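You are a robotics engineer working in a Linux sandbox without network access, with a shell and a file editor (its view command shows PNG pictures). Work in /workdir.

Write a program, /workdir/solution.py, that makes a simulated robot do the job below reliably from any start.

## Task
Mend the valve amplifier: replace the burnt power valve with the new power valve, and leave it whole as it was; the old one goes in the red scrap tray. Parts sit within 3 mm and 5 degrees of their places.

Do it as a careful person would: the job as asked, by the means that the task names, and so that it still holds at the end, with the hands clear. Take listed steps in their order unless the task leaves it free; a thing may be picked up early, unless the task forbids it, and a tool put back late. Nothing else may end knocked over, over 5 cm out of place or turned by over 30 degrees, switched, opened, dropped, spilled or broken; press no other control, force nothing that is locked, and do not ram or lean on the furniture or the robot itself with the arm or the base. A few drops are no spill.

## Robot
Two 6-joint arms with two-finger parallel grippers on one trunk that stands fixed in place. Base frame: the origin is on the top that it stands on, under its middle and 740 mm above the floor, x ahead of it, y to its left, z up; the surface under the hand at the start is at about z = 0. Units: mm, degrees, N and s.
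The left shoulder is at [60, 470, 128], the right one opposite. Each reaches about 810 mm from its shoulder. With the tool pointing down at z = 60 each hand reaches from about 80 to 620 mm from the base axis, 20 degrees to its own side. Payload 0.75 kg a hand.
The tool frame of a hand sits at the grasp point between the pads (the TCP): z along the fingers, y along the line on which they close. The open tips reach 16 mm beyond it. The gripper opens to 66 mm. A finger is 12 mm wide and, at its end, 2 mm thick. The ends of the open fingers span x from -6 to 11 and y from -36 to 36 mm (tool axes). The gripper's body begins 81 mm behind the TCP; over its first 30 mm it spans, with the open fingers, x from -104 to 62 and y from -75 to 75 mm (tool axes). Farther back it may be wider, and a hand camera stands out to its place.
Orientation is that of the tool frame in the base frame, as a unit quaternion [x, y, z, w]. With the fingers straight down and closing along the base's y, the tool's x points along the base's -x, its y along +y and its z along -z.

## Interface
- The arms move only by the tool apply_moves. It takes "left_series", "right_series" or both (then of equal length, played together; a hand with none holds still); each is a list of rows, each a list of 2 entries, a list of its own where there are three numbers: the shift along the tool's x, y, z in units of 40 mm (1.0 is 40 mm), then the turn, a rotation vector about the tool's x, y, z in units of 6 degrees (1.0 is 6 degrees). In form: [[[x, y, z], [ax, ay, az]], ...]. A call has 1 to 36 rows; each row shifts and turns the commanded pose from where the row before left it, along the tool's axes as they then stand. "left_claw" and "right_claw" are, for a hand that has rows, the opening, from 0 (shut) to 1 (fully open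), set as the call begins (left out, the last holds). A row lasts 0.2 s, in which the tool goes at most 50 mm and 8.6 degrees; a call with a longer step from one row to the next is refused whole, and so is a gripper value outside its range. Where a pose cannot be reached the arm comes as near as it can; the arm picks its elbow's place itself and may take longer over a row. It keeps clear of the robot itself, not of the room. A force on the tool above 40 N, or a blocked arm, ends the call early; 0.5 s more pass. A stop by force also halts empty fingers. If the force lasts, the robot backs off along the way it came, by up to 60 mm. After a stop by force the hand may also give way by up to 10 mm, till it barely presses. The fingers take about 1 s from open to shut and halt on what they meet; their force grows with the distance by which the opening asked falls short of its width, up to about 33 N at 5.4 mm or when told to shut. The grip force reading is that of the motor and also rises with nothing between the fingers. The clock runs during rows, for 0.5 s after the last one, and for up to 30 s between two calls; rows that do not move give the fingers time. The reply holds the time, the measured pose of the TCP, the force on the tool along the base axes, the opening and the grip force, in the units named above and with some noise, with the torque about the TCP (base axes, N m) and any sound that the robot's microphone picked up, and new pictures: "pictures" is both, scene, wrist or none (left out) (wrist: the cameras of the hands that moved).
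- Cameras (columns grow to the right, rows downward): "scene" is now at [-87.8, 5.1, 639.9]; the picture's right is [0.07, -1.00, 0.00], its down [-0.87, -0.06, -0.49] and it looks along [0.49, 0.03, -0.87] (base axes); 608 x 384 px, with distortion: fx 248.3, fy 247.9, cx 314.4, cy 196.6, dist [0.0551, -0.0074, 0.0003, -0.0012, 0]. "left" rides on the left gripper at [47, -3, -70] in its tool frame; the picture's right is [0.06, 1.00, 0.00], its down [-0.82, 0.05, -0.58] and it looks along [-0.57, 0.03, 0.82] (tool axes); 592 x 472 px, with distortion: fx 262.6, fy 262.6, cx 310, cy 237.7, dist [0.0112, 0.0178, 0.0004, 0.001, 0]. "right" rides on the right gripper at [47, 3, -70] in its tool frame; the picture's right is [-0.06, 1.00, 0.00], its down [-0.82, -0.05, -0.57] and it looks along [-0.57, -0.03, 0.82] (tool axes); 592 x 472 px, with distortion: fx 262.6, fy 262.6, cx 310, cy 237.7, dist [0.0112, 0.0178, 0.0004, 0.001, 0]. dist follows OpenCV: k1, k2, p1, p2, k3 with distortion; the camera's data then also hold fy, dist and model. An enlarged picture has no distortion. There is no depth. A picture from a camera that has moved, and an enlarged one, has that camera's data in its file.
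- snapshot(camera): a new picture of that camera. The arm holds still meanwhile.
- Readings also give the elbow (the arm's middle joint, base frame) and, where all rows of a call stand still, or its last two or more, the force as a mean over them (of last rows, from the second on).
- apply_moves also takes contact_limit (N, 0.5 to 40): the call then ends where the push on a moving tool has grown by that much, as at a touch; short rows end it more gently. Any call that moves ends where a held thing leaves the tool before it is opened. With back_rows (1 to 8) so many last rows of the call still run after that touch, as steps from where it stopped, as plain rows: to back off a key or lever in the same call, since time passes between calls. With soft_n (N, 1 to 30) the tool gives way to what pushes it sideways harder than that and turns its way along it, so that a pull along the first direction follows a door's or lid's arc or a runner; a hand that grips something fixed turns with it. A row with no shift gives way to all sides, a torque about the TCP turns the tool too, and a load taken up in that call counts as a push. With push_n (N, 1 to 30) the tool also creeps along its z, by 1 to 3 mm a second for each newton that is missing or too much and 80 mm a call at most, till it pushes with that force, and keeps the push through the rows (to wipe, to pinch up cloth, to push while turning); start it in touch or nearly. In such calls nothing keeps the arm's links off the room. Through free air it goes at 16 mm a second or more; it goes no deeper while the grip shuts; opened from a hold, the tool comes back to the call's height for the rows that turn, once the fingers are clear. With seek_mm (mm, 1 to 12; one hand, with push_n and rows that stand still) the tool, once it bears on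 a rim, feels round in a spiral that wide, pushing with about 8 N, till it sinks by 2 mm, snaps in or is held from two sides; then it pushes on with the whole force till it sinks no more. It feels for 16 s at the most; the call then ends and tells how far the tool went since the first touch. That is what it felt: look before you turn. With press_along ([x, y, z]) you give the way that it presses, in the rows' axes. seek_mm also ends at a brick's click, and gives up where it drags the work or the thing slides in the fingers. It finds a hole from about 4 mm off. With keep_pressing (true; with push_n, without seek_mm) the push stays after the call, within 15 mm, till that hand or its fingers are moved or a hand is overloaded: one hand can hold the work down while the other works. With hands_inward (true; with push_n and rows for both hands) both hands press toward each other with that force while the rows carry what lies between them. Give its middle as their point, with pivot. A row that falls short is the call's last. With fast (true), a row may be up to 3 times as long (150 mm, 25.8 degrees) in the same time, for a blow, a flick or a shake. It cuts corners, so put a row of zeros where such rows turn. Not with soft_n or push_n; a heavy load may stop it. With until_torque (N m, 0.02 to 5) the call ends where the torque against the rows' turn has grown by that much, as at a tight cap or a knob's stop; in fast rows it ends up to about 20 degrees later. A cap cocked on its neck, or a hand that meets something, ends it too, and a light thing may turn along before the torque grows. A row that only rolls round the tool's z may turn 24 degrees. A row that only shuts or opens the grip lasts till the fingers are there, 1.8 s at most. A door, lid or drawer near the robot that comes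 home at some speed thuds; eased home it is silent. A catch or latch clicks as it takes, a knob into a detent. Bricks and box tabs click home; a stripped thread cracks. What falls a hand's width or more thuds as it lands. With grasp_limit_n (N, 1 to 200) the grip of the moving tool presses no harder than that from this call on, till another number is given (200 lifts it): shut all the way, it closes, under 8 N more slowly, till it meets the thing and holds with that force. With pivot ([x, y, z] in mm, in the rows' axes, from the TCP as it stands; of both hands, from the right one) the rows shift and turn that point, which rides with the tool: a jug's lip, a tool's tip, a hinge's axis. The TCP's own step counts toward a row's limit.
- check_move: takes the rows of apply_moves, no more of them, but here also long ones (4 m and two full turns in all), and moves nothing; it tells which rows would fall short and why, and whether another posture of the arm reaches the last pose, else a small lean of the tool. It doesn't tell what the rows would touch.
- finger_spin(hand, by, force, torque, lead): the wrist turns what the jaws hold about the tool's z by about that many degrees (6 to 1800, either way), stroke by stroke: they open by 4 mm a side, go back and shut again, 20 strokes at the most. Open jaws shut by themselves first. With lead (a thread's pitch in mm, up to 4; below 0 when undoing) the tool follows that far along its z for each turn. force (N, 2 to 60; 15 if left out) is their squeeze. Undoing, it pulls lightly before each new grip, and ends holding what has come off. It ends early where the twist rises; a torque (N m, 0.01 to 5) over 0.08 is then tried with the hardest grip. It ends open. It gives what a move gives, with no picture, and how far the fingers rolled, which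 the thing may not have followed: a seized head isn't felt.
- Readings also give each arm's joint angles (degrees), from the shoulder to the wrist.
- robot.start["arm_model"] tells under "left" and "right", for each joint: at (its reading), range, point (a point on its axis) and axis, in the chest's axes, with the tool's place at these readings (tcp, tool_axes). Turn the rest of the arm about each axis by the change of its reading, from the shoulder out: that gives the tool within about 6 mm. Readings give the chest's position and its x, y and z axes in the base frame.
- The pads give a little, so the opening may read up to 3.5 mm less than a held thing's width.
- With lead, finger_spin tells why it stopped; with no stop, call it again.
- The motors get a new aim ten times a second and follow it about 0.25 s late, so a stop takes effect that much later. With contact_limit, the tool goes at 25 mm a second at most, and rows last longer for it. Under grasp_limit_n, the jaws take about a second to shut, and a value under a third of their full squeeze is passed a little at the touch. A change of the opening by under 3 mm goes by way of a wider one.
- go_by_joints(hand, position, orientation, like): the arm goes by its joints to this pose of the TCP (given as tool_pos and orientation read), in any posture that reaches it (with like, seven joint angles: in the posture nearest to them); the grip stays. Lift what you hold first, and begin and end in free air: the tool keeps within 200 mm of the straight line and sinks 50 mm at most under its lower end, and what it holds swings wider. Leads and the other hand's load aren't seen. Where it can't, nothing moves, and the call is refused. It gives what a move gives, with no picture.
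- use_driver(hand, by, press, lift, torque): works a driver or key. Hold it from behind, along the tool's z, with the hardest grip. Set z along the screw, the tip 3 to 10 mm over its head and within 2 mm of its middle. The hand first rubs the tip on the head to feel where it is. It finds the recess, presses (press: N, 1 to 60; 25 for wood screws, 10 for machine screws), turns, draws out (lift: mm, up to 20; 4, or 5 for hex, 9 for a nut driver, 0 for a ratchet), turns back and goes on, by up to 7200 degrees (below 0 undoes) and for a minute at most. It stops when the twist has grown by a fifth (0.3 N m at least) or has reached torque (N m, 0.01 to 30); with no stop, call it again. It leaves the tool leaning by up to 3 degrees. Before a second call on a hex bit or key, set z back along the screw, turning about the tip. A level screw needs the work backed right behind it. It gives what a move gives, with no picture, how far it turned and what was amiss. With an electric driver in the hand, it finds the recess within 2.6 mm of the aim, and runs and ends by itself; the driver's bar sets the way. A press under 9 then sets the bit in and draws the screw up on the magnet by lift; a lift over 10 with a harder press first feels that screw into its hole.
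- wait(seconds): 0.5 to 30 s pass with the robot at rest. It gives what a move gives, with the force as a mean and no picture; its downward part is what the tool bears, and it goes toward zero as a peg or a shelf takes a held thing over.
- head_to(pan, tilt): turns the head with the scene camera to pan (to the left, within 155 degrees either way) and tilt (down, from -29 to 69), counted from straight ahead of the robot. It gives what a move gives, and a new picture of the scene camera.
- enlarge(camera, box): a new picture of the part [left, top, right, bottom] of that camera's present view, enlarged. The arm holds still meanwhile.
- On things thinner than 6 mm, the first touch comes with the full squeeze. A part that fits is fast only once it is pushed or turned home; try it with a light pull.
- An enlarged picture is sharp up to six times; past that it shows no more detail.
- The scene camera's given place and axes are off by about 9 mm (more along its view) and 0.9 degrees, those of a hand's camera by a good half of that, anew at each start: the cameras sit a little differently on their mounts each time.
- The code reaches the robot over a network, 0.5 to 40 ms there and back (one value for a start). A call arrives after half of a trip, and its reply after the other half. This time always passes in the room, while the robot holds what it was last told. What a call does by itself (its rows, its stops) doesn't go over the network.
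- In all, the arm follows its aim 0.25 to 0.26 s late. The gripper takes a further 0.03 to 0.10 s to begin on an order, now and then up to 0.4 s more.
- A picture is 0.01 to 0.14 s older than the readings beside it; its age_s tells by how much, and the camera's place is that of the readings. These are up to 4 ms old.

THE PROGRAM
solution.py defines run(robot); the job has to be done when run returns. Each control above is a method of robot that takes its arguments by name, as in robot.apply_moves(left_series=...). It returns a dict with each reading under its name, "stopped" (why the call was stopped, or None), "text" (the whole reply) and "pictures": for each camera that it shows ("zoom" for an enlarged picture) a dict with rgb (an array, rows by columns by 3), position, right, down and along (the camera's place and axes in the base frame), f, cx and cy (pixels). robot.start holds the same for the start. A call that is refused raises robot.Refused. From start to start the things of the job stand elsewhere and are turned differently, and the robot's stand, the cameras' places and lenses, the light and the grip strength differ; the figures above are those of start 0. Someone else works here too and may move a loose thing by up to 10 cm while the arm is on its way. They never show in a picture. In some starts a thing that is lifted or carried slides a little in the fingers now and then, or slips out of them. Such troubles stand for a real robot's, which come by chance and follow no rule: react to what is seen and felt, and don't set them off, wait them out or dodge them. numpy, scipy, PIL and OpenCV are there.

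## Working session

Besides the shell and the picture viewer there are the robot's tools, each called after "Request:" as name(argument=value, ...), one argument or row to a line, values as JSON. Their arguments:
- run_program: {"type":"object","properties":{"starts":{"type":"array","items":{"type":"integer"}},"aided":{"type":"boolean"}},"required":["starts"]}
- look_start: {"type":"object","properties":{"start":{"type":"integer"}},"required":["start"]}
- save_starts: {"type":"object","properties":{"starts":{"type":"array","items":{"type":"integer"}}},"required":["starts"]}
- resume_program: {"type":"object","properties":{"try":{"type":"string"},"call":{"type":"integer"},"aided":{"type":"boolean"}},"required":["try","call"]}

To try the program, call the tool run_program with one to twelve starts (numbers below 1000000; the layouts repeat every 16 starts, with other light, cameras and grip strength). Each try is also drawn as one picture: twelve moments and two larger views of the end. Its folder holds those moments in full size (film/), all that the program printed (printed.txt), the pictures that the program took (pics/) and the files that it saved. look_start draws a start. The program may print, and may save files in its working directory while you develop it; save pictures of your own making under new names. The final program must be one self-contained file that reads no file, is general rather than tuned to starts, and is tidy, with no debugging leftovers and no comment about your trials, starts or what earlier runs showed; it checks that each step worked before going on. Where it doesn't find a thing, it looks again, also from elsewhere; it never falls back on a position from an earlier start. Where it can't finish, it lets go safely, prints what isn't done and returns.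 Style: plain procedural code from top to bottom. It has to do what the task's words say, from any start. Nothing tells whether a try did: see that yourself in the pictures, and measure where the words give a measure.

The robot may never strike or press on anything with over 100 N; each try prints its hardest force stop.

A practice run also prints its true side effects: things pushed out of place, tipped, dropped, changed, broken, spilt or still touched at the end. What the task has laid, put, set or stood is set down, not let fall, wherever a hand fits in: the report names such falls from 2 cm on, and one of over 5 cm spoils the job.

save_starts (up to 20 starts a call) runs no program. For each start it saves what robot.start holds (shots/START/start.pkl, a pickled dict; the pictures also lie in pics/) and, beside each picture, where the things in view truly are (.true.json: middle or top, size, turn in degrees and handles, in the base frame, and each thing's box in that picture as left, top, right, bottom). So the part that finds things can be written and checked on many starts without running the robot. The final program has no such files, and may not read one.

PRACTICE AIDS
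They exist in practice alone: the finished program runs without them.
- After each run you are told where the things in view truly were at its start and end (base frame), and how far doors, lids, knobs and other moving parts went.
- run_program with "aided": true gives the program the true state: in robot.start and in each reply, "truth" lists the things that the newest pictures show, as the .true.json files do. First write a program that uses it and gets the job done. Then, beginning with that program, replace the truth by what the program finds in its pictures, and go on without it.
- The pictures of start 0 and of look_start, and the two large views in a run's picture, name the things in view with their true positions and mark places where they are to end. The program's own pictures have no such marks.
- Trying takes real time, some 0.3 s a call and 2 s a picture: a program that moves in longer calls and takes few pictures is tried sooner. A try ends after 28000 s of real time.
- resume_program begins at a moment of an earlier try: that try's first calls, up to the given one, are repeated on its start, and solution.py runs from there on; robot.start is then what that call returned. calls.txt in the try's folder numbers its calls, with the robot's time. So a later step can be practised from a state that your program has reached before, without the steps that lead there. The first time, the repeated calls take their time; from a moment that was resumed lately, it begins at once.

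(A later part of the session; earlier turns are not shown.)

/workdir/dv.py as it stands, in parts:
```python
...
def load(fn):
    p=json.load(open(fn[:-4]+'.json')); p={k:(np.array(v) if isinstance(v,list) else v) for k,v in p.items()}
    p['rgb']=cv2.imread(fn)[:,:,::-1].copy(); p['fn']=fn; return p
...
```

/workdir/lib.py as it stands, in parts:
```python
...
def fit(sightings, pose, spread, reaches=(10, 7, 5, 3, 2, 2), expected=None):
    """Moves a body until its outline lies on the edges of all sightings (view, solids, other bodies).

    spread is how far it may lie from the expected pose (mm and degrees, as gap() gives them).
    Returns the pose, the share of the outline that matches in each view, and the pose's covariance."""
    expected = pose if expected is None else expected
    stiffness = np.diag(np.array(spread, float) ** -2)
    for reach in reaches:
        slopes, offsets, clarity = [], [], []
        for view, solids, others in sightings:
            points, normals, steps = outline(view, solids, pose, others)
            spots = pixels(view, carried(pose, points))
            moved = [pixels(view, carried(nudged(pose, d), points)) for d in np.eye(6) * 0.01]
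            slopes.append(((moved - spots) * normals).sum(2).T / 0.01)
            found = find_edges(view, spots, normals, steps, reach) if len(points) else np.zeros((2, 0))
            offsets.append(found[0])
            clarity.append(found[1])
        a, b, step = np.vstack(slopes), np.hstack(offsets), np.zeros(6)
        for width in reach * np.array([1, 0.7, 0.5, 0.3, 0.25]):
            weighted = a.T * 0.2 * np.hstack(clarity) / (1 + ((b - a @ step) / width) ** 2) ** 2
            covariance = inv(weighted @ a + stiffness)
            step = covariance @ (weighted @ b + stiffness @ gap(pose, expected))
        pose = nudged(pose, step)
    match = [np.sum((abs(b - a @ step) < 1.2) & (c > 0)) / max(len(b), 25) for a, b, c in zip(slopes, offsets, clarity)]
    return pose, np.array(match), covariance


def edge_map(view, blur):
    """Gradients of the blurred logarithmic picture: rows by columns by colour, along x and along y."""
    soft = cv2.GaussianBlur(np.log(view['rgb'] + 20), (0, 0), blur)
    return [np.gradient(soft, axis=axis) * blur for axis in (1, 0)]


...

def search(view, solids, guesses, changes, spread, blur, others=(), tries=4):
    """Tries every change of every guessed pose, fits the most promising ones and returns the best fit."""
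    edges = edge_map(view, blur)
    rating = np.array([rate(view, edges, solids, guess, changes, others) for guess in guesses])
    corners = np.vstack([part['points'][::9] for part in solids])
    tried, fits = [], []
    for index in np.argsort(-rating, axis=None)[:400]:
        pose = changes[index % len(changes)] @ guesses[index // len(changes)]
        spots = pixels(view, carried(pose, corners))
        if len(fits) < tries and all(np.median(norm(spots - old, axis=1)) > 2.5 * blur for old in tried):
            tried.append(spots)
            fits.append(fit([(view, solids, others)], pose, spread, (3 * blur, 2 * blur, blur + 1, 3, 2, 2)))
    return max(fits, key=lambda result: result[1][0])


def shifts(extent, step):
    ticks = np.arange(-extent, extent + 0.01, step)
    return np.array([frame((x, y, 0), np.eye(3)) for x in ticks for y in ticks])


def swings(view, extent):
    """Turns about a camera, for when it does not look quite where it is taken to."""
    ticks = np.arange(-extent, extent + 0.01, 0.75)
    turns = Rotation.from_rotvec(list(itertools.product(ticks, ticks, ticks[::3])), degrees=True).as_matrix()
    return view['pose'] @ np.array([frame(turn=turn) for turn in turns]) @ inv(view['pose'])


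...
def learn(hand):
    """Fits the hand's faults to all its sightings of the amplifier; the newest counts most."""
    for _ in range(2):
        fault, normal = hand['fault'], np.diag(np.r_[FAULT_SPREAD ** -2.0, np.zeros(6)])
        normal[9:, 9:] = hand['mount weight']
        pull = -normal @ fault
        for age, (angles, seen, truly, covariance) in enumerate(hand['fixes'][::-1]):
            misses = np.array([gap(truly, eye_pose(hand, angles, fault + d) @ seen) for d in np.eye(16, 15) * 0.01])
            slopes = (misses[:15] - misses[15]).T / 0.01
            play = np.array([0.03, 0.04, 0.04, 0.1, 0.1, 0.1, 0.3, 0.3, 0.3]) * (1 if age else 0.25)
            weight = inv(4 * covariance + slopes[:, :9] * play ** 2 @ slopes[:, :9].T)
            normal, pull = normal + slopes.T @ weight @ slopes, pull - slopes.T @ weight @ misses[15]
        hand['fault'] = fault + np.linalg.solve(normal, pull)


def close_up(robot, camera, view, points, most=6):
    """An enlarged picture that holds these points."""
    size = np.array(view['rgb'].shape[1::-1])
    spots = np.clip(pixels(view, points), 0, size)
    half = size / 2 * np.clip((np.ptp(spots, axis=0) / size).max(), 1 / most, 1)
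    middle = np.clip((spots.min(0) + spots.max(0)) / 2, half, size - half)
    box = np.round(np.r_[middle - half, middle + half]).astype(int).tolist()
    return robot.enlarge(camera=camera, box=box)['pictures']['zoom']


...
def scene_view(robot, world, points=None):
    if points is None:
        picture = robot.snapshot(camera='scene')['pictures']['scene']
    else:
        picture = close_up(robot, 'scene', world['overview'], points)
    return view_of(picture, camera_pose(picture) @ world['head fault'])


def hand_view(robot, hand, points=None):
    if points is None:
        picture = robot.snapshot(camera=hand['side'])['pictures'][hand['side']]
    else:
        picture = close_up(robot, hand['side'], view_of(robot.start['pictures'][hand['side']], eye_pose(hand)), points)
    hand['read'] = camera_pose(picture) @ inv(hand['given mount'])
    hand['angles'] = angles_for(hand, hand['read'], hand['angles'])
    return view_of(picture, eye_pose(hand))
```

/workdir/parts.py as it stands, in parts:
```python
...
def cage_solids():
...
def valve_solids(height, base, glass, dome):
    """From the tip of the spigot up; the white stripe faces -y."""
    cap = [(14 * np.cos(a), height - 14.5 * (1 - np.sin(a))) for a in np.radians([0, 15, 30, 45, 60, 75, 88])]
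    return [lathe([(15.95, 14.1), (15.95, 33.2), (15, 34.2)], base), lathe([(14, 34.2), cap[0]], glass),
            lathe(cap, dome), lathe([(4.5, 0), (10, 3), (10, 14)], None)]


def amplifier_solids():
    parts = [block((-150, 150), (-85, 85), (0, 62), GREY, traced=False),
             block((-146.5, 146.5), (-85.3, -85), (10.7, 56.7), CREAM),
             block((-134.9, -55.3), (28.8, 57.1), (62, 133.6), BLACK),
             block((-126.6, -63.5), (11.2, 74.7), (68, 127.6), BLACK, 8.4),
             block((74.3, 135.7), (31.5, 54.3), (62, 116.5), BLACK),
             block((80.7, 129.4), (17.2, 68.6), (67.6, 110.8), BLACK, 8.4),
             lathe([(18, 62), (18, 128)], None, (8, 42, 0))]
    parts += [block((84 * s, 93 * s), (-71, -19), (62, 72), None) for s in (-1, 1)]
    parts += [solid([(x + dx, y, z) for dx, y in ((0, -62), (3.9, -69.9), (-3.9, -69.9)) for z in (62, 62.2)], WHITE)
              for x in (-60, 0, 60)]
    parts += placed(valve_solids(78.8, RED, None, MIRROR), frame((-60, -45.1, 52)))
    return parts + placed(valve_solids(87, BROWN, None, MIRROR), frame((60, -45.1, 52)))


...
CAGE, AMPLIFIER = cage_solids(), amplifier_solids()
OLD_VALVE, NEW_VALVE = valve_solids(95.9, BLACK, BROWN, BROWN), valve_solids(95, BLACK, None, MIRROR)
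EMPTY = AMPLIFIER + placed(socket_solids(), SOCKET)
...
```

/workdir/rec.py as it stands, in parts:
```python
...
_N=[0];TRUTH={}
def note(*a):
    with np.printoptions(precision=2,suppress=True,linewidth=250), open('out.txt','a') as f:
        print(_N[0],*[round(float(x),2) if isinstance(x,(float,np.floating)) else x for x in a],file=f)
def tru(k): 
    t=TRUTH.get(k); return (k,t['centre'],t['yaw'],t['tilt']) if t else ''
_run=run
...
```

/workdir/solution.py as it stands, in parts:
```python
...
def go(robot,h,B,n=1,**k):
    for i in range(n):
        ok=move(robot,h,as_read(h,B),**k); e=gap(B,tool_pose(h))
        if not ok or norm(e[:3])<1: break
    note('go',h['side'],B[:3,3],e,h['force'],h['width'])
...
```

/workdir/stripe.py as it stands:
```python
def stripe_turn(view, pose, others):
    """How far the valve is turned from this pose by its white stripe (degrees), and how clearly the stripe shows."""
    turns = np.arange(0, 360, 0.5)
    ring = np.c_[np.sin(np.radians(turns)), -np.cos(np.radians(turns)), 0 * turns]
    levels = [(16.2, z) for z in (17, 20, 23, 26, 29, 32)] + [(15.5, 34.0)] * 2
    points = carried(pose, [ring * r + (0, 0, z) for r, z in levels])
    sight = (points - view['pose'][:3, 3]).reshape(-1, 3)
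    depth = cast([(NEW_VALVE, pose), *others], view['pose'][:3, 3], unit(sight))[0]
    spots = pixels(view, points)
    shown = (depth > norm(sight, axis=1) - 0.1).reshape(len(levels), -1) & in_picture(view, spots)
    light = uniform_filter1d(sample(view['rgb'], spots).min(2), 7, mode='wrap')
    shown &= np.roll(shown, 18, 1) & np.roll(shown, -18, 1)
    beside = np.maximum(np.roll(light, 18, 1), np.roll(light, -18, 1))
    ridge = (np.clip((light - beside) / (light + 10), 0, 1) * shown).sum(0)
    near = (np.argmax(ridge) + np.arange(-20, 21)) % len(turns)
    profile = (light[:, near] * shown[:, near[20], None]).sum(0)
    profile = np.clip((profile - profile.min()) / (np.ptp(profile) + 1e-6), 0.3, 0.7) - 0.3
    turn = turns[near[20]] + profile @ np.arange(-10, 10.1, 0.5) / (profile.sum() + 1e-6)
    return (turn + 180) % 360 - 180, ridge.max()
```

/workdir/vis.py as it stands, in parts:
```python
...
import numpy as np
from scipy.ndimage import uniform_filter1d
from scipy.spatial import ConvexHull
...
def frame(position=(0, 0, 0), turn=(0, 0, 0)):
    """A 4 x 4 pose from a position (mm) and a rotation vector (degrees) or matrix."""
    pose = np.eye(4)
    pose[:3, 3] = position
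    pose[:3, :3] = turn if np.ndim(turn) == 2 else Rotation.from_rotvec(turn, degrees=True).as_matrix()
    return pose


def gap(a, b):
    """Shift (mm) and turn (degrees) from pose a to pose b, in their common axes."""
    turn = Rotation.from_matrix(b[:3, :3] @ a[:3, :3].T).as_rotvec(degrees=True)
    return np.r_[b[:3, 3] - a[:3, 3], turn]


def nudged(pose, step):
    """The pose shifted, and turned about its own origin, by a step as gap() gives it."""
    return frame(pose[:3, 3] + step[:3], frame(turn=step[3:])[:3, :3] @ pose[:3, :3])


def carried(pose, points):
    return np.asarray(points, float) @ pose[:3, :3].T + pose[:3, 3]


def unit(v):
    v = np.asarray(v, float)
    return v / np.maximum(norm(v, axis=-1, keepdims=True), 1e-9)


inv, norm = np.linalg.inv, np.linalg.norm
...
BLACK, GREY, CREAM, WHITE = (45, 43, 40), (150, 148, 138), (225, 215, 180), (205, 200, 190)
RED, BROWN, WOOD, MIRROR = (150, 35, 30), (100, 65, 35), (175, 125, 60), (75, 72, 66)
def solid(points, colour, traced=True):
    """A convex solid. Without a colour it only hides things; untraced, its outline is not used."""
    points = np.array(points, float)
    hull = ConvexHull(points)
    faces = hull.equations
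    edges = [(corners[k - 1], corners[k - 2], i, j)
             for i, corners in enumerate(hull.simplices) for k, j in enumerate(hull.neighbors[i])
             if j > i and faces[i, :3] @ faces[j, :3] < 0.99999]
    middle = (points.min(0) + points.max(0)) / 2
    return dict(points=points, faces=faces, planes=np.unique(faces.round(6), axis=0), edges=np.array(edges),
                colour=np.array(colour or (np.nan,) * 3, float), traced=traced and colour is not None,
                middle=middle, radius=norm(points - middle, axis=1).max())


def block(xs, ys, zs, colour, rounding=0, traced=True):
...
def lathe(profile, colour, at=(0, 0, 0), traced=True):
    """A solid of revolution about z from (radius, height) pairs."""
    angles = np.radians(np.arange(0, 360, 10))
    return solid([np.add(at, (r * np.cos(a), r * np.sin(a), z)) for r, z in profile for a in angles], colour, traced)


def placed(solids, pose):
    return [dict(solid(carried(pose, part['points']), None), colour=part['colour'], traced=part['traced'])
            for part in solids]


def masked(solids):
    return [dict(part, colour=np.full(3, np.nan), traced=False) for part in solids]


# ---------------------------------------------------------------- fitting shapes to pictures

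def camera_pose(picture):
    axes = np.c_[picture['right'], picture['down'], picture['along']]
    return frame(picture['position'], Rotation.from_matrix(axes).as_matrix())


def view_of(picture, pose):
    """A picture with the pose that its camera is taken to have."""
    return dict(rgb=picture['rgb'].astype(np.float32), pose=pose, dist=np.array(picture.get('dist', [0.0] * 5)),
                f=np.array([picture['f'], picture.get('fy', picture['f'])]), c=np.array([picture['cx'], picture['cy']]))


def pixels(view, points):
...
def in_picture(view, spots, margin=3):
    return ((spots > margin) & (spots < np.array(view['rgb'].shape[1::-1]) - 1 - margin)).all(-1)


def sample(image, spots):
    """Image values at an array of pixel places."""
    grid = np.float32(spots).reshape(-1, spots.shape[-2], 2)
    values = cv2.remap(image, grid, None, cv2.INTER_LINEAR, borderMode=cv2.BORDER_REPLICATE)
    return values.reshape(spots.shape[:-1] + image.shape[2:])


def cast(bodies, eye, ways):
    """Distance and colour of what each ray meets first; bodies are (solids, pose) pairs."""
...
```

View /workdir/v/m.png

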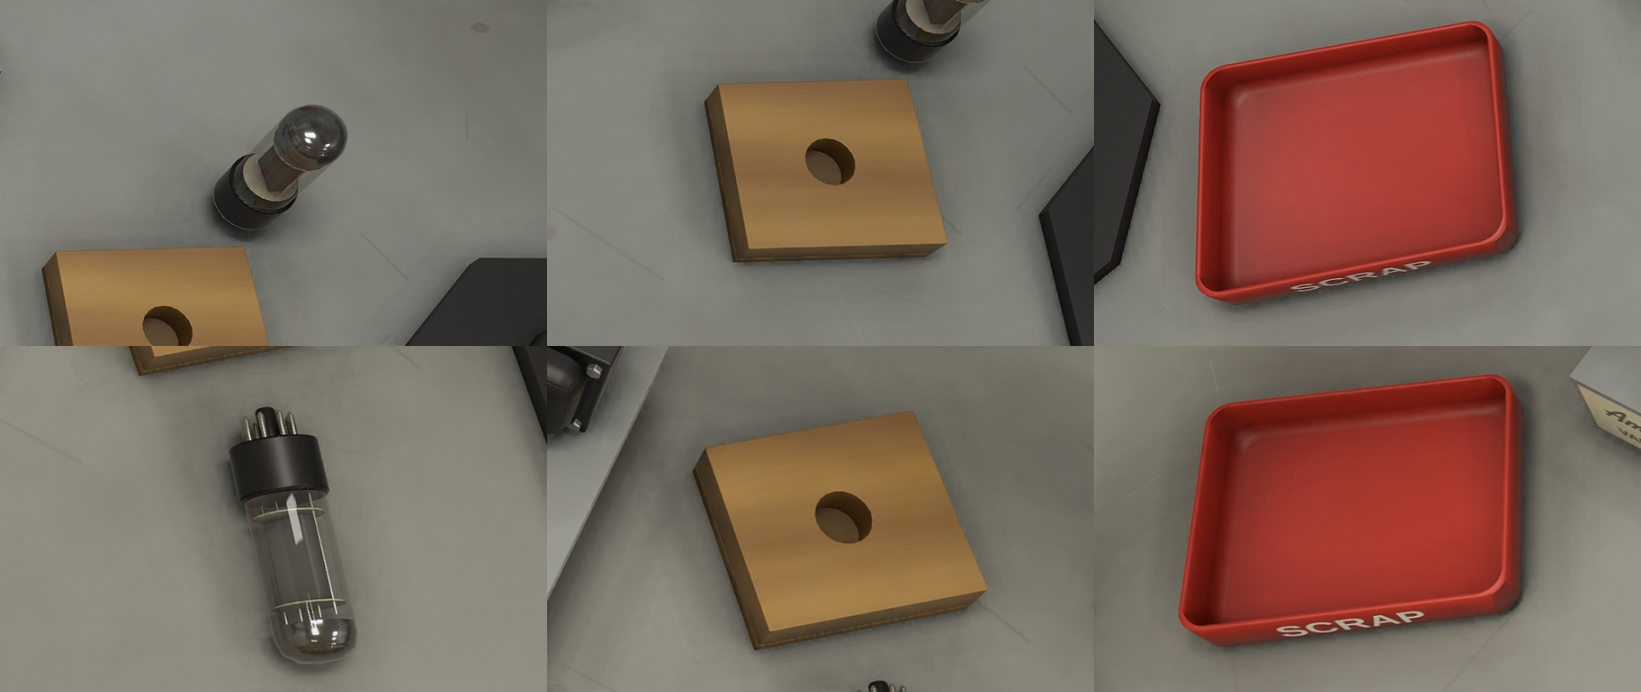

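```bash
cd /workdir && python3 - <<'EOF'
s=open('vis.py').read()
s=s.replace("Rotation.from_rotvec(turn, degrees=True).as_matrix()\n    return pose","cv2.Rodrigues(np.radians(turn))[0]\n    return pose")
s=s.replace("from scipy.ndimage import uniform_filter1d","from scipy.ndimage import maximum_filter1d, uniform_filter1d")
s=s.replace('''def carried(pose, points):''','''def raised(pose, height):
    return frame((0, 0, height)) @ pose


def turned(z=0, y=0, x=0):
    """A turn about z, then about the new y, then about the new x."""
    return frame(turn=(0, 0, z)) @ frame(turn=(0, y, 0)) @ frame(turn=(x, 0, 0))


def heading(vector):
    return np.degrees(np.arctan2(vector[1], vector[0]))


def wrapped(degrees):
    return (degrees + 180) % 360 - 180


def carried(pose, points):''')
s=s.replace('''    middle = (points.min(0) + points.max(0)) / 2
    return dict(points=points, faces=faces,''','''    triangles = points[hull.simplices]
    areas = np.cumsum(norm(np.cross(triangles[:, 1] - triangles[:, 0], triangles[:, 2] - triangles[:, 0]), axis=1) / 2)
    triangles = triangles[np.searchsorted(areas, np.arange(0, areas[-1], 60))]
    skin = np.einsum('nk,nkc->nc', np.random.default_rng(0).dirichlet([0.4] * 3, len(triangles)), triangles)
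    middle = (points.min(0) + points.max(0)) / 2
    return dict(points=points, skin=np.vstack([skin, points[::len(points) // 20 + 1]]), faces=faces,
               ''')
open('vis.py','w').write(s)
s=open('vis2.py').read()
s=s.replace("(mm and degrees, as gap() gives them)","(mm along and degrees about its own axes)")
s=s.replace("    stiffness = np.diag(np.array(spread, float) ** -2)\n","    axes = np.kron(np.eye(2), expected[:3, :3])\n    stiffness = axes / np.square(spread) @ axes.T\n")
s=s.replace("def search(view, solids, guesses, changes, spread, blur, others=(), tries=4):","def search(view, solids, others, guesses, changes, spread, blur, tries=4):")
s=s.replace('''def swings(''','''def slides(tool):
    """The ways in which a thing may have slid between the pads."""
    pads = tool @ frame((0, 0, 8))
    steps = itertools.product(np.arange(-9, 10, 1.5), np.arange(-9, 22, 3), np.arange(-18, 19, 2))
    return pads @ np.array([frame((x, 0, z), (0, turn, 0)) for x, z, turn in steps]) @ inv(pads)


def swings(''')
open('vis2.py','w').write(s)
s=open('parts.py').read()
a=s.index("    parts += placed(valve_solids(78.8")
s=s[:a]+'''    parts.append(lathe([(15, 62), (15, 66)], CREAM, (0, -45.1, 0)))
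    parts += [lathe([(1.6, 66), (1.6, 66.1)], BLACK, (8.74 * np.cos(a), 8.74 * np.sin(a) - 45.1, 0))
              for a in np.radians(np.arange(22.5, 360, 45))]
    parts += placed(valve_solids(78.8, RED, None, MIRROR), frame((-60, -45.1, 52)))
    return parts + placed(valve_solids(87, BROWN, None, MIRROR), frame((60, -45.1, 52)))


def tray_solids():
    corners = [(np.array([63 * np.sign(np.cos(a)), 48 * np.sign(np.sin(a))]), np.array([np.cos(a), np.sin(a)]))
               for a in np.radians([quarter + k for quarter in range(0, 360, 90) for k in (0.1, 45, 89.9)])]
    ribs = [[(*middle + r * outward, z) for r, z in ((8, 0), (12, 30), (9, 30), (5, 0))] for middle, outward in corners]
    return [solid(ribs[k - 1] + ribs[k], RED) for k in range(12)] + [block((-68, 68), (-53, 53), (0, 4), RED, traced=False)]


def finger_solids(width):
    tip = [(-2, -0.5, 16), (7.8, -0.5, 16), (-2, 1.1, 16), (7.8, 1.1, 16),
           (-18, 4, -26), (15.9, 4, -26), (-18, 18, -26), (15.9, 20.3, -26)]
    root = [(x, y, z) for xs, ys, z in [((-19, 20), (2, 22), -25), ((-30, 31), (4, 28), -45), ((-24, 24), (5, 28), -76)]
            for x in xs for y in ys]
    return [solid([(x, s * (y + width / 2), z) for x, y, z in points], colour)
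            for s in (-1, 1) for points, colour in ((tip, BLACK), (root, None))]


SHAPES = {'amplifier': amplifier_solids(), 'cage': cage_solids(), 'tray': tray_solids(),
          'burnt valve': valve_solids(95.9, BLACK, BROWN, BROWN), 'new valve': valve_solids(95, BLACK, None, MIRROR),
          'holder': [block((-45, 45), (-40, 40), (0, 23), WOOD), lathe([(11.3, 23), (11.3, 23.1)], BROWN)]}
GRIPPER = [block(xs, (-half, half), zs, None) for xs, half, zs in [
    ((-24, 24), 77, (-100, -74)), ((20, 64), 11, (-95, -72)), ((-42, 32), 28, (-135, -86)),
    ((-116, -40), 25, (-140, -97)), ((-30, 30), 30, (-225, -135))]]
LINK = [block((-35, 35), (-35, 35), (-20, 310), None)]
TRUNK = [block((-40, 40), (-40, 40), (0, 20), None),
         solid([(x - 0.25 * z, y, z) for x in (-20, 20) for y in (-20, 20) for z in (0, 480)], None),
         *[lathe([(110, 0), (110, 40), (65, 130), (50, 170)], None, (60, y, 0)) for y in (-470, 470)]]
SEATS = {'cage': frame((0, -45, 62)), 'burnt valve': frame((0, -45.1, 52)), 'new valve': frame((0, -45.1, 52))}
WHOLE = [part for name in ('amplifier', 'cage', 'burnt valve') for part in placed(SHAPES[name], SEATS.get(name, frame()))]
'''
open('parts.py','w').write(s)
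s=open('stripe.py').read().replace("NEW_VALVE","SHAPES['new valve']").replace("(turn + 180) % 360 - 180","wrapped(turn)")
open('stripe.py','w').write(s)
EOF
cat > arm.py <<'EOF'


# ---------------------------------------------------------------- the arm's geometry

JOINTS = [0, 1, 3, 4, 5, 6]
LOWEST, HIGHEST = np.array([-165, -90, 30, -160, 20, -165]), np.array([165, 66, 160, 160, 121, 165])
FAULT_SPREAD = np.array([1.2, 0.8, 0.8, 3, 3, 3,  # offsets of the joints (degrees)
                         8, 8, 3,  # shift of the arm's foot (mm)
                         1.5, 0.5, 1.5, 0.3, 0.3, 0.3])  # shift and turn of the camera on the hand


def kinematics(hand, angles):
    """Tool pose as the motors tell it, its change for a degree of each joint, and the joints' places."""
    model, pose, axes, points = hand['model'], frame(hand['chest']), [], []
    for joint, angle in zip(JOINTS, angles):
        axis, point = unit(model['axis'][joint]), np.array(model['point'][joint])
        axes.append(pose[:3, :3] @ axis)
        points.append(carried(pose, point))
        pose = pose @ frame(point, axis * (angle - model['at'][joint])) @ frame(-point, np.eye(3))
    pose = pose @ hand['first tool']
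    return pose, np.c_[np.radians(np.cross(axes, pose[:3, 3] - points)), axes].T, np.array(points)


def refined(hand, angles, pose, damping=0.01):
    now, slopes, _ = kinematics(hand, angles)
    return angles + np.linalg.solve(slopes.T @ slopes + damping * np.eye(6), slopes.T @ gap(now, pose))


def tool_pose(hand, angles=None, fault=None):
    """Where the tool truly is."""
    fault = hand['fault'] if fault is None else fault
    return frame(fault[6:9]) @ kinematics(hand, (hand['angles'] if angles is None else angles) + fault[:6])[0]


def eye_pose(hand, angles, fault):
    return tool_pose(hand, angles, fault) @ nudged(hand['mount'], fault[9:])


def posture(hand, pose):
    """The joint readings at which the tool truly has this pose; the elbow comes out straight if it is too far."""
    model, pose = hand['model'], frame(-hand['fault'][6:9]) @ pose
    shoulder, elbow, wrist = np.array(model['point'])[[1, 3, 5]]
    upper, fore = norm(elbow - shoulder), norm(wrist - elbow)
    x, y, z = (np.array([wrist, carried(pose @ inv(hand['first tool']), wrist) - hand['chest']]) - shoulder).T
    bend = np.arccos(np.clip((x * x + y * y + z * z - upper ** 2 - fore ** 2) / (2 * upper * fore), -1, 1))
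    rise = np.arctan2(z, np.hypot(x, y)) + np.arctan2(fore * np.sin(bend), upper + fore * np.cos(bend))
    change = np.diff(np.degrees([model['axis'][0][2] * np.arctan2(y, x), -rise, bend]))[:, 0]
    angles = np.r_[np.array(model['at'])[JOINTS[:3]] + change, 0, 0, 0]
    straight, slopes, _ = kinematics(hand, angles)
    signs = np.sign((slopes[3:, 3:] * straight[:3, [2, 1, 2]]).sum(0))
    turn = straight[:3, :3].T @ pose[:3, :3]
    angles[3:] = (signs[0] * heading(signs[1] * turn[:, 2]), np.degrees(np.arccos(np.clip(turn[2, 2], -1, 1))),
                  signs[2] * heading(signs[1] * turn[2, :2] * (-1, 1)))
    return (refined(hand, angles, pose) if bend[1] > 0.1 else angles) - hand['fault'][:6]


def in_range(angles, slack=0):
    return bool(np.all((angles > LOWEST - slack) & (angles < HIGHEST + slack)))


# ---------------------------------------------------------------- what stands where

def pose_of(world, name):
    for hand in world['hands']:
        if hand['load'] == name:
            return tool_pose(hand) @ hand['hold']
    return world['poses'][name]


def bodies(world, but=(), eye=None):
    """Everything that may show in a picture of that hand's camera, or else of the scene camera."""
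    found = [(SHAPES[name], pose_of(world, name)) for name in world['poses'] if name not in but] + [(TRUNK, frame())]
    for hand in world['hands']:
        found.append((masked(hand['fingers']) + ([] if hand is eye else GRIPPER), tool_pose(hand)))
        _, slopes, points = kinematics(hand, hand['angles'] + hand['fault'][:6])
        for a, b in (points[[1, 2]], points[[2, 4]]):
            found.append((LINK, frame(a, np.c_[np.cross(slopes[3:, 2], unit(b - a)), slopes[3:, 2], unit(b - a)])))
    return found


def clearance(world, hand, angles, skin, but=()):
    """How near (mm, 40 at most) the forearm and these points of the tool come to the table and all that stands on it."""
    _, _, joints = kinematics(hand, angles)
    forearm = np.linspace(joints[2], joints[4], 12)[:, None] + 35 * np.r_[np.eye(3), -np.eye(3)]
    points = np.vstack([carried(tool_pose(hand, angles), skin), *forearm])
    least = min(40, points[:, 2].min())
    standing = [(SHAPES[name], pose) for name, pose in world['poses'].items() if name not in but]
    for solids, pose in standing + [(TRUNK, frame())]:
        local = carried(inv(pose), points)
        for part in solids:
            near = local[np.square(local - part['middle']).sum(1) < (part['radius'] + max(least, 0)) ** 2]
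            if len(near):
                least = min(least, (near @ part['planes'][:, :3].T + part['planes'][:, 3]).max(1).min())
    return least


def skin_of(solids):
    return np.vstack([part['skin'] for part in solids])


def reaches(world, hand, poses, skin, but=(), room=6):
    """Whether the tool can go through these poses in one posture of the arm, with room around it."""
    path = []
    for pose in poses:
        path.append(posture(hand, pose))
        if not in_range(path[-1]) or abs(path[-1] - path[0]).max() > 70:
            return False
    return all(clearance(world, hand, angles, skin, but) > room for angles in path)


# ---------------------------------------------------------------- moving

FRICTION = np.array([0.32, 0.72, 0.42, 0.08, 0.12, 0.2])  # half the dead band of each joint, degrees
SAG = 0.15  # degrees that a joint hangs back for each mm by which a degree of it lifts the tool


def take_reading(hand, reply, lost=False):
    side = hand['side']
    read = frame(reply[side + '_tool_pos'], Rotation.from_quat(reply[side + '_orientation']).as_matrix())
    hand['angles'] = refined(hand, np.array(reply[side + '_joint angles'])[JOINTS], read, 4)
    hand['width'] = reply[side + '_gripper_width']
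    hand['fingers'] = finger_solids(hand['width'])
    hand['push'] = reply[side + '_contact_force'][2]
    if lost:
        hand['command'] = held_up(hand, hand['angles'])


def held_up(hand, angles):
    return angles + SAG * kinematics(hand, angles)[1][2]


def between(a, b, mm, degrees):
    step = gap(a, b)
    count = int(np.ceil(max(norm(step[:3]) / mm, norm(step[3:]) / degrees, 1e-6)))
    return [nudged(a, step * k / count) for k in range(1, count + 1)]


def send(robot, hand, commands, **options):
    """Plays commanded joint angles as rows and returns the reply's text."""
    last, rows, text = kinematics(hand, hand['command'])[0], [], ''
    for angles in commands:
        for pose in between(last, kinematics(hand, angles)[0], 40, 8):
            step = gap(np.eye(4), inv(last) @ pose)
            rows.append([(step[:3] / 40).tolist(), (step[3:] / 6).tolist()])
            last = pose
    hand['command'] = commands[-1]
    for first in range(0, len(rows), 36):
        reply = robot.apply_moves(**{hand['side'] + '_series': rows[first:first + 36]}, **options)
        text += reply['text']
        short = reply['stopped'] or ('out of reach' in text and 'out of reach')
        take_reading(hand, reply, lost=bool(short))
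        if hand['load'] and hand['width'] < hand['load width'] - 5:
            name, hand['load'] = hand['load'], None
            raise RuntimeError(f'the {name} slipped out of the fingers')
        if short:
            raise RuntimeError(f"the {hand['side']} arm stopped short ({short})")
    return text


def follow(robot, hand, path, touching=False):
    """Goes through joint angles, leading each joint by its friction and letting go of that lead at the end."""
    lead, commands = np.zeros(6), []
    for before, angles in zip([hand['angles'], *path], path):
        lead = np.clip(lead + 10 * (angles - before), -FRICTION, FRICTION)
        commands.append(held_up(hand, angles) + lead)
    text = send(robot, hand, commands + commands[-1:] * 3 + [commands[-1] - lead])
    if not touching:
        hand['command'] = hand['command'] + 0.5 * np.clip(hand['angles'] - path[-1], -1, 1)
    return text


def glide(robot, hand, pose, step=10, touching=False):
    """Takes the tool straight to a pose."""
    path = [posture(hand, stop) for stop in between(tool_pose(hand), pose, step, 4)]
    if not in_range(path[-1], slack=6) or abs(np.diff([hand['angles'], *path], axis=0)).max() > 30:
        raise RuntimeError(f"the {hand['side']} arm cannot reach its goal")
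    return follow(robot, hand, path, touching)


def settle(robot, hand, pose):
    """Glides to a pose in free air and corrects until the tool is close to it."""
    for _ in range(5):
        glide(robot, hand, pose)
        miss = gap(pose, tool_pose(hand))
        if norm(miss[:2]) < 0.9 and abs(miss[2]) < 1.5:
            break
    note('settle', _, miss)  #DEV


def travel(robot, world, hand, pose):
    """Takes the tool to a pose by the joints, lifting the arm at the shoulder over whatever is in the way."""
    goal, shoulder = posture(hand, pose), np.eye(6)[1]
    if not in_range(goal, slack=6):
        raise RuntimeError(f"the {hand['side']} arm cannot reach its goal")
    skin = skin_of(hand['fingers'] + GRIPPER)
    if hand['load']:
        skin = np.vstack([skin, carried(hand['hold'], skin_of(SHAPES[hand['load']]))])
    path = np.linspace(hand['angles'], goal, int((abs(goal - hand['angles']) / (3, 3, 4, 6, 6, 6)).max()) + 2)
    lifts = [next((lift for lift in range(0, 60, 2)
                   if clearance(world, hand, angles - lift * shoulder, skin, [hand['load']]) > 20), None)
             for angles in path]
    if None in lifts:
        raise RuntimeError(f"the {hand['side']} arm has no free way")
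    lifts = maximum_filter1d(lifts, 5)
    lifts = np.minimum(np.maximum.accumulate(lifts), np.maximum.accumulate(lifts[::-1])[::-1])
    follow(robot, hand, [*(path - np.outer(lifts, shoulder)), goal])
    note('travel', hand['side'], pose[:3, 3], goal.round(), lifts[[0, len(lifts) // 2, -1]], gap(pose, tool_pose(hand))[:3])  #DEV


def grip(robot, hand, opening):
    send(robot, hand, [hand['command']] * 5, **{hand['side'] + '_claw': opening / 66})


def park(robot, world, hand, place=(330, 400)):
    pose = frame((place[0], np.copysign(place[1], hand['shoulder'][1]), 290), (0, 180, 0))
    if norm(gap(pose, tool_pose(hand))) > 30:
        travel(robot, world, hand, pose)
EOF
cat > cal.py <<'EOF'


# ---------------------------------------------------------------- looking

def close_up(robot, camera, view, points):
    """An enlarged picture that holds these points."""
    size = np.array(view['rgb'].shape[1::-1])
    spots = np.clip(pixels(view, points), 0, size)
    half = size / 2 * np.clip((np.ptp(spots, axis=0) / size).max(), 1 / 6, 1)
    middle = np.clip((spots.min(0) + spots.max(0)) / 2, half, size - half)
    box = np.round(np.r_[middle - half, middle + half]).astype(int).tolist()
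    return robot.enlarge(camera=camera, box=box)['pictures']['zoom']


def around(solids, pose, margin):
    return np.vstack([carried(pose, skin_of(solids)) + margin * way for way in np.r_[np.eye(3), -np.eye(3)]])


def look_around(robot, world, pan=0):
    picture = robot.head_to(pan=pan, tilt=65)['pictures']['scene']
    world['overview'] = view_of(picture, camera_pose(picture) @ world['head fault'])
    return world['overview']


def scene_view(robot, world, points):
    picture = close_up(robot, 'scene', world['overview'], points)
    return view_of(picture, camera_pose(picture) @ world['head fault'])


def hand_view(robot, hand):
    reply = robot.snapshot(camera=hand['side'])
    picture = reply['pictures'][hand['side']]
    hand['angles'] = refined(hand, hand['angles'], camera_pose(picture) @ inv(hand['given mount']), 4)
    return view_of(picture, eye_pose(hand, hand['angles'], hand['fault']))


def learn(hand):
    """Fits the hand's faults to all its sightings of the amplifier; the newest counts most."""
    for _ in range(2):
        fault, normal = hand['fault'], np.diag(FAULT_SPREAD ** -2)
        pull = -normal @ fault
        for age, (angles, seen, truly, covariance) in enumerate(hand['fixes'][::-1]):
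            misses = np.array([gap(truly, eye_pose(hand, angles, fault + d) @ seen) for d in np.eye(16, 15) * 0.01])
            slopes = (misses[:15] - misses[15]).T / 0.01
            play = np.array([0.03, 0.04, 0.04, 0.1, 0.1, 0.1, 0.3, 0.3, 0.3]) * (1 if age else 0.25)
            weight = inv(4 * covariance + slopes[:, :9] * play ** 2 @ slopes[:, :9].T)
            normal, pull = normal + slopes.T @ weight @ slopes, pull - slopes.T @ weight @ misses[15]
        hand['fault'] = fault + np.linalg.solve(normal, pull)


def take_bearings(robot, world, hand, solids=SHAPES['amplifier'], but=('amplifier',), doubt=3):
    """A picture of the hand's camera; where it shows the amplifier, that tells where the hand truly is."""
    view, amplifier = hand_view(robot, hand), world['poses']['amplifier']
    seen, match, covariance = search(view, solids, bodies(world, but, hand), [amplifier], swings(view, doubt),
                                     (20, 20, 20, 5, 5, 5), 2)
    note('fix', match, gap(view['pose'], amplifier @ inv(seen) @ view['pose']), np.sqrt(np.diag(covariance))[[0, 3]])  #DEV
    if match[0] > 0.6 and np.trace(covariance[3:, 3:]) < 12:
        hand['fixes'].append((hand['angles'], inv(view['pose']) @ seen, amplifier, covariance))
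        learn(hand)
    return dict(view, pose=eye_pose(hand, hand['angles'], hand['fault']))


# ---------------------------------------------------------------- finding things

STANDING, LYING = (15, 15, 0.5, 0.2, 0.2, 10), (1, 15, 15, 10, 1, 0.01)
ON_ITS_SIDE = frame((-48, 0, 16.5), (0, 91.5, 0))


def ways_to_rest(name):
    """Poses in which a thing may rest around the origin, in groups with the spread that goes with them."""
    if 'valve' in name:
        return [([frame()], (*STANDING[:5], 0.01)), ([turned(a) @ ON_ITS_SIDE for a in range(0, 360, 12)], LYING)]
    return [([turned(a) for a in range(0, 180, 6)], STANDING)]


def colour_fits(view, name, pose, others):
    """Whether the thing is as much redder than grey as it should be."""
    points = carried(pose, skin_of(SHAPES[name]))
    ways, eye = unit(points - view['pose'][:3, 3]), view['pose'][:3, 3]
    spots = pixels(view, points[cast(others, eye, ways)[0] > norm(points - eye, axis=1)])
    if len(spots) < 10:
        return False
    red, _, blue = np.median(sample(view['rgb'], spots), 0) + 10
    note('colour', name, red / blue)  #DEV
    return red / blue > 1.5 if name in ('tray', 'holder', 'burnt valve') else red / blue < 1.6


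def spot(robot, world, name, view, places, extent):
    """Seeks a thing within extent of some places in a view, then makes sure of it in a close-up."""
    solids, others, found = SHAPES[name], bodies(world, [name]), []
    pixel = norm(places[0] - view['pose'][:3, 3]) / view['f'][0]
    step = max(3, 1.5 * pixel)
    for poses, spread in ways_to_rest(name):
        guesses = [frame(place) @ pose for place in places for pose in poses]
        pose, match, _ = search(view, solids, others, guesses, shifts(extent, step), spread, min(4, max(1, 2 / pixel)))
        note('spot', name, match, pose[:3, 3])  #DEV
        if match[0] > 0.5:
            close = view if pixel < 0.7 else scene_view(robot, world, around(solids, pose, 20))
            pose, match, _ = search(close, solids, others, [pose], shifts(6, 1.5), spread, 3, tries=2)
            note('close', name, match, gap(frame(), pose), tru(name))  #DEV
            if match[0] > 0.6 and colour_fits(close, name, pose, others):
                found.append((match[0], pose))
                if match[0] > 0.8:
                    break
    if found:
        world['poses'][name] = max(found, key=lambda item: item[0])[1]
    return bool(found)


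def find(robot, world, name):
    """Finds a loose thing: near its last place, then anywhere, then piece by piece with the head and arms elsewhere."""
    places = np.array([(x, y, 0) for x in (160, -40, 360, 560) for y in (-200, 200, 0, -400, 400)])
    if name in world['poses']:
        last = world['poses'].pop(name)[:3, 3] * (1, 1, 0)
        places = places[np.argsort(norm(places - last, axis=1))]
        if spot(robot, world, name, scene_view(robot, world, around(SHAPES[name], frame(last), 130)), [last], 110):
            return
    for pan, parking in ((0, (330, 400)), (-12, (300, 560))):
        for hand in world['hands']:
            if not hand['load']:
                park(robot, world, hand, parking)
        if spot(robot, world, name, look_around(robot, world, pan), places, 100):
            return
        for place in places:
            if spot(robot, world, name, scene_view(robot, world, around(SHAPES[name], frame(place), 130)), [place], 105):
                return
    raise RuntimeError(f'the {name} is nowhere to be seen')


def free_places(robot, world):
    """A function-free map of the bare table: points on it, and how far each lies from anything else (mm)."""
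    view = look_around(robot, world)
    grid = np.stack(np.meshgrid(np.arange(-100, 760, 10.0), np.arange(-700, 701, 10.0), [0.0], indexing='ij'), -1)[:, :, 0]
    spots = pixels(view, grid)
    light = sample(np.log(cv2.GaussianBlur(view['rgb'], (0, 0), 1) + 10), spots)
    light -= np.median(light[10:65, 25:-25].reshape(-1, 3), 0)
    bare = (np.ptp(light, axis=2) < 0.15) & (abs(light.mean(2)) < 0.45) & in_picture(view, spots)
    bare &= sample(np.hypot(*edge_map(view, 1)).mean(2), spots) < 0.05
    room = 10 * cv2.distanceTransform(np.pad(np.uint8(bare), 1), cv2.DIST_L2, 5)[1:-1, 1:-1]
    return grid.reshape(-1, 3), room.ravel()
EOF
cat > job.py <<'EOF'


# ---------------------------------------------------------------- handling things

PAD = frame((2.5, 0, 10))  # where the pads bear on a thing, in the tool's axes
OPENING = {'cage': 32, 'burnt valve': 46, 'new valve': 50}
THICKNESS = {'cage': 12, 'burnt valve': 28, 'new valve': 28}
HOVER = 55


def grasp(height, azimuth, lean):
    """A pose of the tool in a thing's axes: the camera toward the azimuth, the wrist leaning that way too."""
    return frame((0, 0, height)) @ turned(azimuth, lean, 180) @ inv(PAD)


def choose(world, name, grasps, goals, rise, room=6):
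    """The first grasp, with a hand for it, by which the thing can be lifted and brought to one of the goals."""
    skin = skin_of(finger_solids(OPENING[name]) + GRIPPER)
    skin = skin[skin[:, 2] < 5]
    pose = world['poses'][name]
    for tool in grasps:
        for hand in sorted(world['hands'], key=lambda hand: norm(hand['shoulder'] - pose[:3, 3])):
            if reaches(world, hand, [raised(pose @ tool, z) for z in (0, rise)], skin, [name], room):
                if goal_for(world, hand, name, tool, goals, rise, skin) is not None:
                    return hand, tool
    raise RuntimeError(f'no hand can reach the {name}')


def goal_for(world, hand, name, tool, goals, rise, skin, room=6):
    for goal in goals:
        if reaches(world, hand, [raised(goal @ tool, z) for z in (0, rise)], skin, [name], room):
            return goal
    return None


def carry(robot, world, hand, goals, rise):
    """Brings the load over the first goal that the hand can reach, and returns that goal."""
    name = hand['load']
    skin = skin_of(finger_solids(OPENING[name]) + GRIPPER)
    for room in (6, 2):
        goal = goal_for(world, hand, name, inv(hand['hold']), goals, rise, skin, room)
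        if goal is not None:
            travel(robot, world, hand, raised(goal, rise) @ inv(hand['hold']))
            return goal
    raise RuntimeError(f'the {name} cannot be brought to its place as it is held')


def check_place(robot, world, hand, name):
    """Measures a resting thing with the hand's camera."""
    view, pose, others = take_bearings(robot, world, hand), world['poses'][name], bodies(world, [name], hand)
    spread = (6, 6, 2, 0.5, 0.5, 0.01 if 'valve' in name else 3) if pose[2, 2] > 0.7 else (2, 6, 6, 5, 1, 0.01)
    pose, match, _ = search(view, SHAPES[name], others, [pose], shifts(12, 1.5), spread, 3)
    note('check', name, match, gap(world['poses'][name], pose), tru(name))  #DEV
    if match[0] < 0.5:
        raise RuntimeError(f'the {name} is no longer where it was')
    world['poses'][name] = pose
    return view


def check_hold(robot, world, hand):
    """Measures how the load sits in the fingers, with the hand's camera and the scene camera."""
    name = hand['load']
    spread = (4, 4, 4, 4, 4, 0.01 if 'valve' in name else 3)
    near = (take_bearings(robot, world, hand), SHAPES[name], bodies(world, [name], hand))
    pose, _, _ = search(*near, [pose_of(world, name)], slides(tool_pose(hand)), spread, 3)
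    far = (scene_view(robot, world, around(SHAPES[name], pose, 10)), SHAPES[name], bodies(world, [name]))
    note('hold1', _, gap(pose_of(world, name), pose)) if False else None  #DEV
    first = pose  #DEV
    pose, match, _ = fit([near, far], pose, spread, (8, 5, 3, 2, 2))
    note('hold', name, match, gap(hand['hold'], inv(tool_pose(hand)) @ first), gap(first, pose), pose[:3, 3], tru(name))  #DEV
    if match[0] < 0.45:
        raise RuntimeError(f'the {name} cannot be made out in the fingers')
    if name == 'new valve':
        turn, clarity = max((stripe_turn(view, pose, others) for view, _, others in (near, far)), key=lambda s: s[1])
        note('stripe', [np.array(stripe_turn(view, pose, others)) for view, _, others in (near, far)])  #DEV
        if clarity > 3.3:
            pose = pose @ turned(turn)
    hand['hold'] = inv(tool_pose(hand)) @ pose


def pick(robot, world, hand, name, tool, rise):
    """Takes hold of a thing, looking at it again on the way down, and lifts it straight up."""
    for other in world['hands']:
        if other is not hand:
            park(robot, world, other)
    grip(robot, hand, OPENING[name])
    travel(robot, world, hand, raised(world['poses'][name] @ tool, HOVER))
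    for height in (HOVER - 12, 0):
        check_place(robot, world, hand, name)
        settle(robot, hand, raised(world['poses'][name] @ tool, height))
    grip(robot, hand, 0)
    note('width', hand['width'], tru(name))  #DEV
    if abs(hand['width'] - THICKNESS[name] + 1) > 4:
        raise RuntimeError(f'the fingers missed the {name}')
    hand.update({'load': name, 'load width': hand['width'], 'hold': inv(tool_pose(hand)) @ world['poses'][name]})
    start = tool_pose(hand)
    glide(robot, hand, raised(start, 25), 4, touching=True)
    if gap(start, tool_pose(hand))[2] < 12:
        raise RuntimeError(f'the {name} does not come free')
    glide(robot, hand, raised(start, rise))


def lower(robot, hand, goal, height, step=3):
    """Lowers the load toward that height over its goal; returns the height that it came to and the reply's text."""
    text = glide(robot, hand, raised(goal, height) @ inv(hand['hold']), step, touching=True)
    note('lower', height, gap(goal, tool_pose(hand) @ hand['hold']), hand['push'])  #DEV
    return gap(goal, tool_pose(hand) @ hand['hold'])[2], text


def let_go(robot, world, hand):
    """Stops pressing, opens the fingers and lifts them clear."""
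    name = hand['load']
    follow(robot, hand, [hand['angles']], touching=True)
    world['poses'][name], hand['load'] = pose_of(world, name), None
    grip(robot, hand, OPENING[name])
    glide(robot, hand, raised(tool_pose(hand), HOVER))


def set_down(robot, world, hand, goal):
    """Lowers the load until what is under it bears it, and lets go."""
    for height in (10, -4, -8, -12):
        if lower(robot, hand, goal, height, 6 if height > 0 else 2)[0] > height + 3 and height < 0:
            break
    let_go(robot, world, hand)


def plug_in(robot, world, hand, goal, depth, snaps):
    """Lines the load up over a seat of that depth, lowers it in and, if the seat snaps, pushes it home."""
    for _ in range(5):
        for _ in range(3):
            settle(robot, hand, raised(goal, depth + 5) @ inv(hand['hold']))
            check_hold(robot, world, hand)
            miss = gap(goal, pose_of(world, hand['load']))
            if norm(miss[:2]) < 1.2 and norm(miss[3:]) < 1.5:
                break
        if lower(robot, hand, goal, 0)[0] < depth - 5:
            break
    else:
        raise RuntimeError(f"the {hand['load']} does not go into its seat")
    for height in (-6, -12, -17) if snaps else (-4,):
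        if 'snap' in lower(robot, hand, goal, height)[1]:
            break
    let_go(robot, world, hand)


def holder_of(world, name):
    return next((hand for hand in world['hands'] if hand['load'] == name), None)


def seat_of(world, name):
    return world['poses']['amplifier'] @ SEATS[name]


def is_seated(robot, world, name):
    """Whether the scene camera shows a part in its place on the amplifier."""
    for hand in world['hands']:
        park(robot, world, hand)
    seat, others = seat_of(world, name), bodies(world, [name])
    view = scene_view(robot, world, around(SHAPES[name], seat, 15))
    lifts = np.array([frame((0, 0, z)) for z in range(0, 16, 2)])
    pose, match, _ = search(view, SHAPES[name], others, [seat], lifts, (1, 1, 6, 2, 2, 0.01 if 'valve' in name else 3), 2)
    miss = gap(seat, pose)
    note('seated', name, match, miss, tru(name))  #DEV
    if match[0] > 0.6:
        world['poses'][name] = pose
    return match[0] > 0.6 and norm(miss[:3]) < 2.5 and norm(miss[3:]) < 3


# ---------------------------------------------------------------- the job

def new_hand(robot, side):
    model, chest = robot.start['arm_model'][side], np.array(robot.start['chest position'])
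    hand = {'side': side, 'model': model, 'chest': chest, 'shoulder': chest + model['point'][1], 'load': None,
            'first tool': frame(model['tcp'], Rotation.from_matrix(np.transpose(model['tool_axes'])).as_matrix()),
            'fault': np.zeros(15), 'fixes': []}
    take_reading(hand, robot.start, lost=True)
    hand['given mount'] = inv(tool_pose(hand)) @ camera_pose(robot.start['pictures'][side])
    hand['mount'] = hand['given mount']
    return hand


def check_cameras(robot, world):
    """Finds how each hand's camera sits from where it sees the fingers."""
    for hand in world['hands']:
        travel(robot, world, hand, frame((370, np.copysign(230, hand['shoulder'][1]), 290), (0, 180, 0)))
        sightings = []
        for opening in (24, 66):
            grip(robot, hand, opening)
            sightings.append((dict(hand_view(robot, hand), pose=hand['given mount']), hand['fingers'], ()))
        fingers, _, _ = fit(sightings, frame(), (5, 5, 5, 0.02, 0.02, 0.02), (25, 18, 10, 6))
        fingers, match, _ = fit(sightings, fingers, (5, 5, 5, 0.4, 0.4, 0.4), (4, 3, 2, 2))
        note('mount', match, gap(frame(), fingers))  #DEV
        if match.mean() < 0.5:
            raise RuntimeError('a hand camera does not show its fingers')
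        hand['mount'] = inv(fingers) @ hand['given mount']


def find_amplifier(robot, world):
    """Finds the amplifier and, since it stands level on the table, corrects the scene camera's pose by it."""
    for pan in (0, 20, -20):
        guesses = [frame((260, 6 * pan, 0), (0, 0, a)) for a in range(0, 360, 6)]
        pose, match, _ = search(look_around(robot, world, pan), WHOLE, (), guesses, shifts(180, 6),
                                (30, 30, 10, 0.5, 0.5, 10), 1.5)
        view = scene_view(robot, world, around(WHOLE, pose, 8))
        pose, match, _ = fit([(view, WHOLE, ())], pose, (30, 30, 30, 3, 3, 10))
        if match[0] > 0.7:
            break
        for hand in world['hands']:
            park(robot, world, hand)
    else:
        raise RuntimeError('the amplifier is nowhere to be seen')
    place = pose[:3, 3] - 0.7 * pose[2, 3] * view['pose'][:3, 2] / view['pose'][2, 2]
    level = frame(place * (1, 1, 0), (0, 0, heading(pose[:, 0])))
    correction = inv(view['pose']) @ level @ inv(pose) @ view['pose']
    world['head fault'] = world['head fault'] @ correction
    world['overview']['pose'] = world['overview']['pose'] @ correction
    world['poses'] = {'amplifier': level, 'cage': level @ SEATS['cage'], 'burnt valve': level @ SEATS['burnt valve']}
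    note('amp', match, gap(frame(), pose), gap(frame(), level), tru('amplifier'))  #DEV


def check_arms(robot, world):
    """Learns each arm's faults from looks at the amplifier in different postures."""
    middle = carried(world['poses']['amplifier'], (0, -20, 0))
    for hand in world['hands']:
        outward = unit((middle - hand['shoulder']) * (1, 1, 0))
        for back, lean, roll in ((90, 0, 0), (20, 15, 70), (20, 15, -70), (60, 10, -35), (60, 10, 35)):
            if len(hand['fixes']) < 3:
                poses = [frame(middle - (back + 2 * more) * outward + (0, 0, 260)) @ turned(heading(outward), 180 - lean - more)
                         @ turned(roll) for more in range(0, 45, 5)]
                travel(robot, world, hand, next((pose for pose in poses if in_range(posture(hand, pose))), poses[0]))
                take_bearings(robot, world, hand, WHOLE, world['poses'], 4.5 if hand['fixes'] else 9)
        park(robot, world, hand)
        note(hand['fault'])  #DEV
        if len(hand['fixes']) < 3:
            raise RuntimeError(f"the {hand['side']} hand's camera does not show the amplifier")


def find_loose_things(robot, world):
    for name in ('tray', 'holder', 'new valve'):
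        find(robot, world, name)


def cage_places(robot, world):
    """Poses for the cage on bare table, near the amplifier but out of the way of the other work."""
    points, room = free_places(robot, world)
    seat = seat_of(world, 'cage')
    cost = norm(points - seat[:3, 3], axis=1) + 8 * np.maximum(0, 125 - room)
    for name in ('tray', 'holder', 'new valve'):
        cost += 2 * np.maximum(0, 250 - norm(points - world['poses'][name][:3, 3], axis=1))
    goals = []
    for index in np.argsort(cost)[:600]:
        if room[index] > 100 and all(norm(points[index] - goal[:3, 3]) > 25 for goal in goals):
            goals.append(frame(points[index], seat[:3, :3]))
    return [goal @ turned(turn) for turn in (0, 40, -40) for goal in goals]


CAGE_GRASPS = [grasp(102.5, azimuth, lean) for lean in (0, 10, -10, 20, -20, 30, -30) for azimuth in (0, 180)]


def take_cage_off(robot, world):
    hand, goals = holder_of(world, 'cage'), cage_places(robot, world)
    if not hand:
        hand, tool = choose(world, 'cage', CAGE_GRASPS, goals, 105)
        pick(robot, world, hand, 'cage', tool, 105)
    goal = carry(robot, world, hand, goals, 40)
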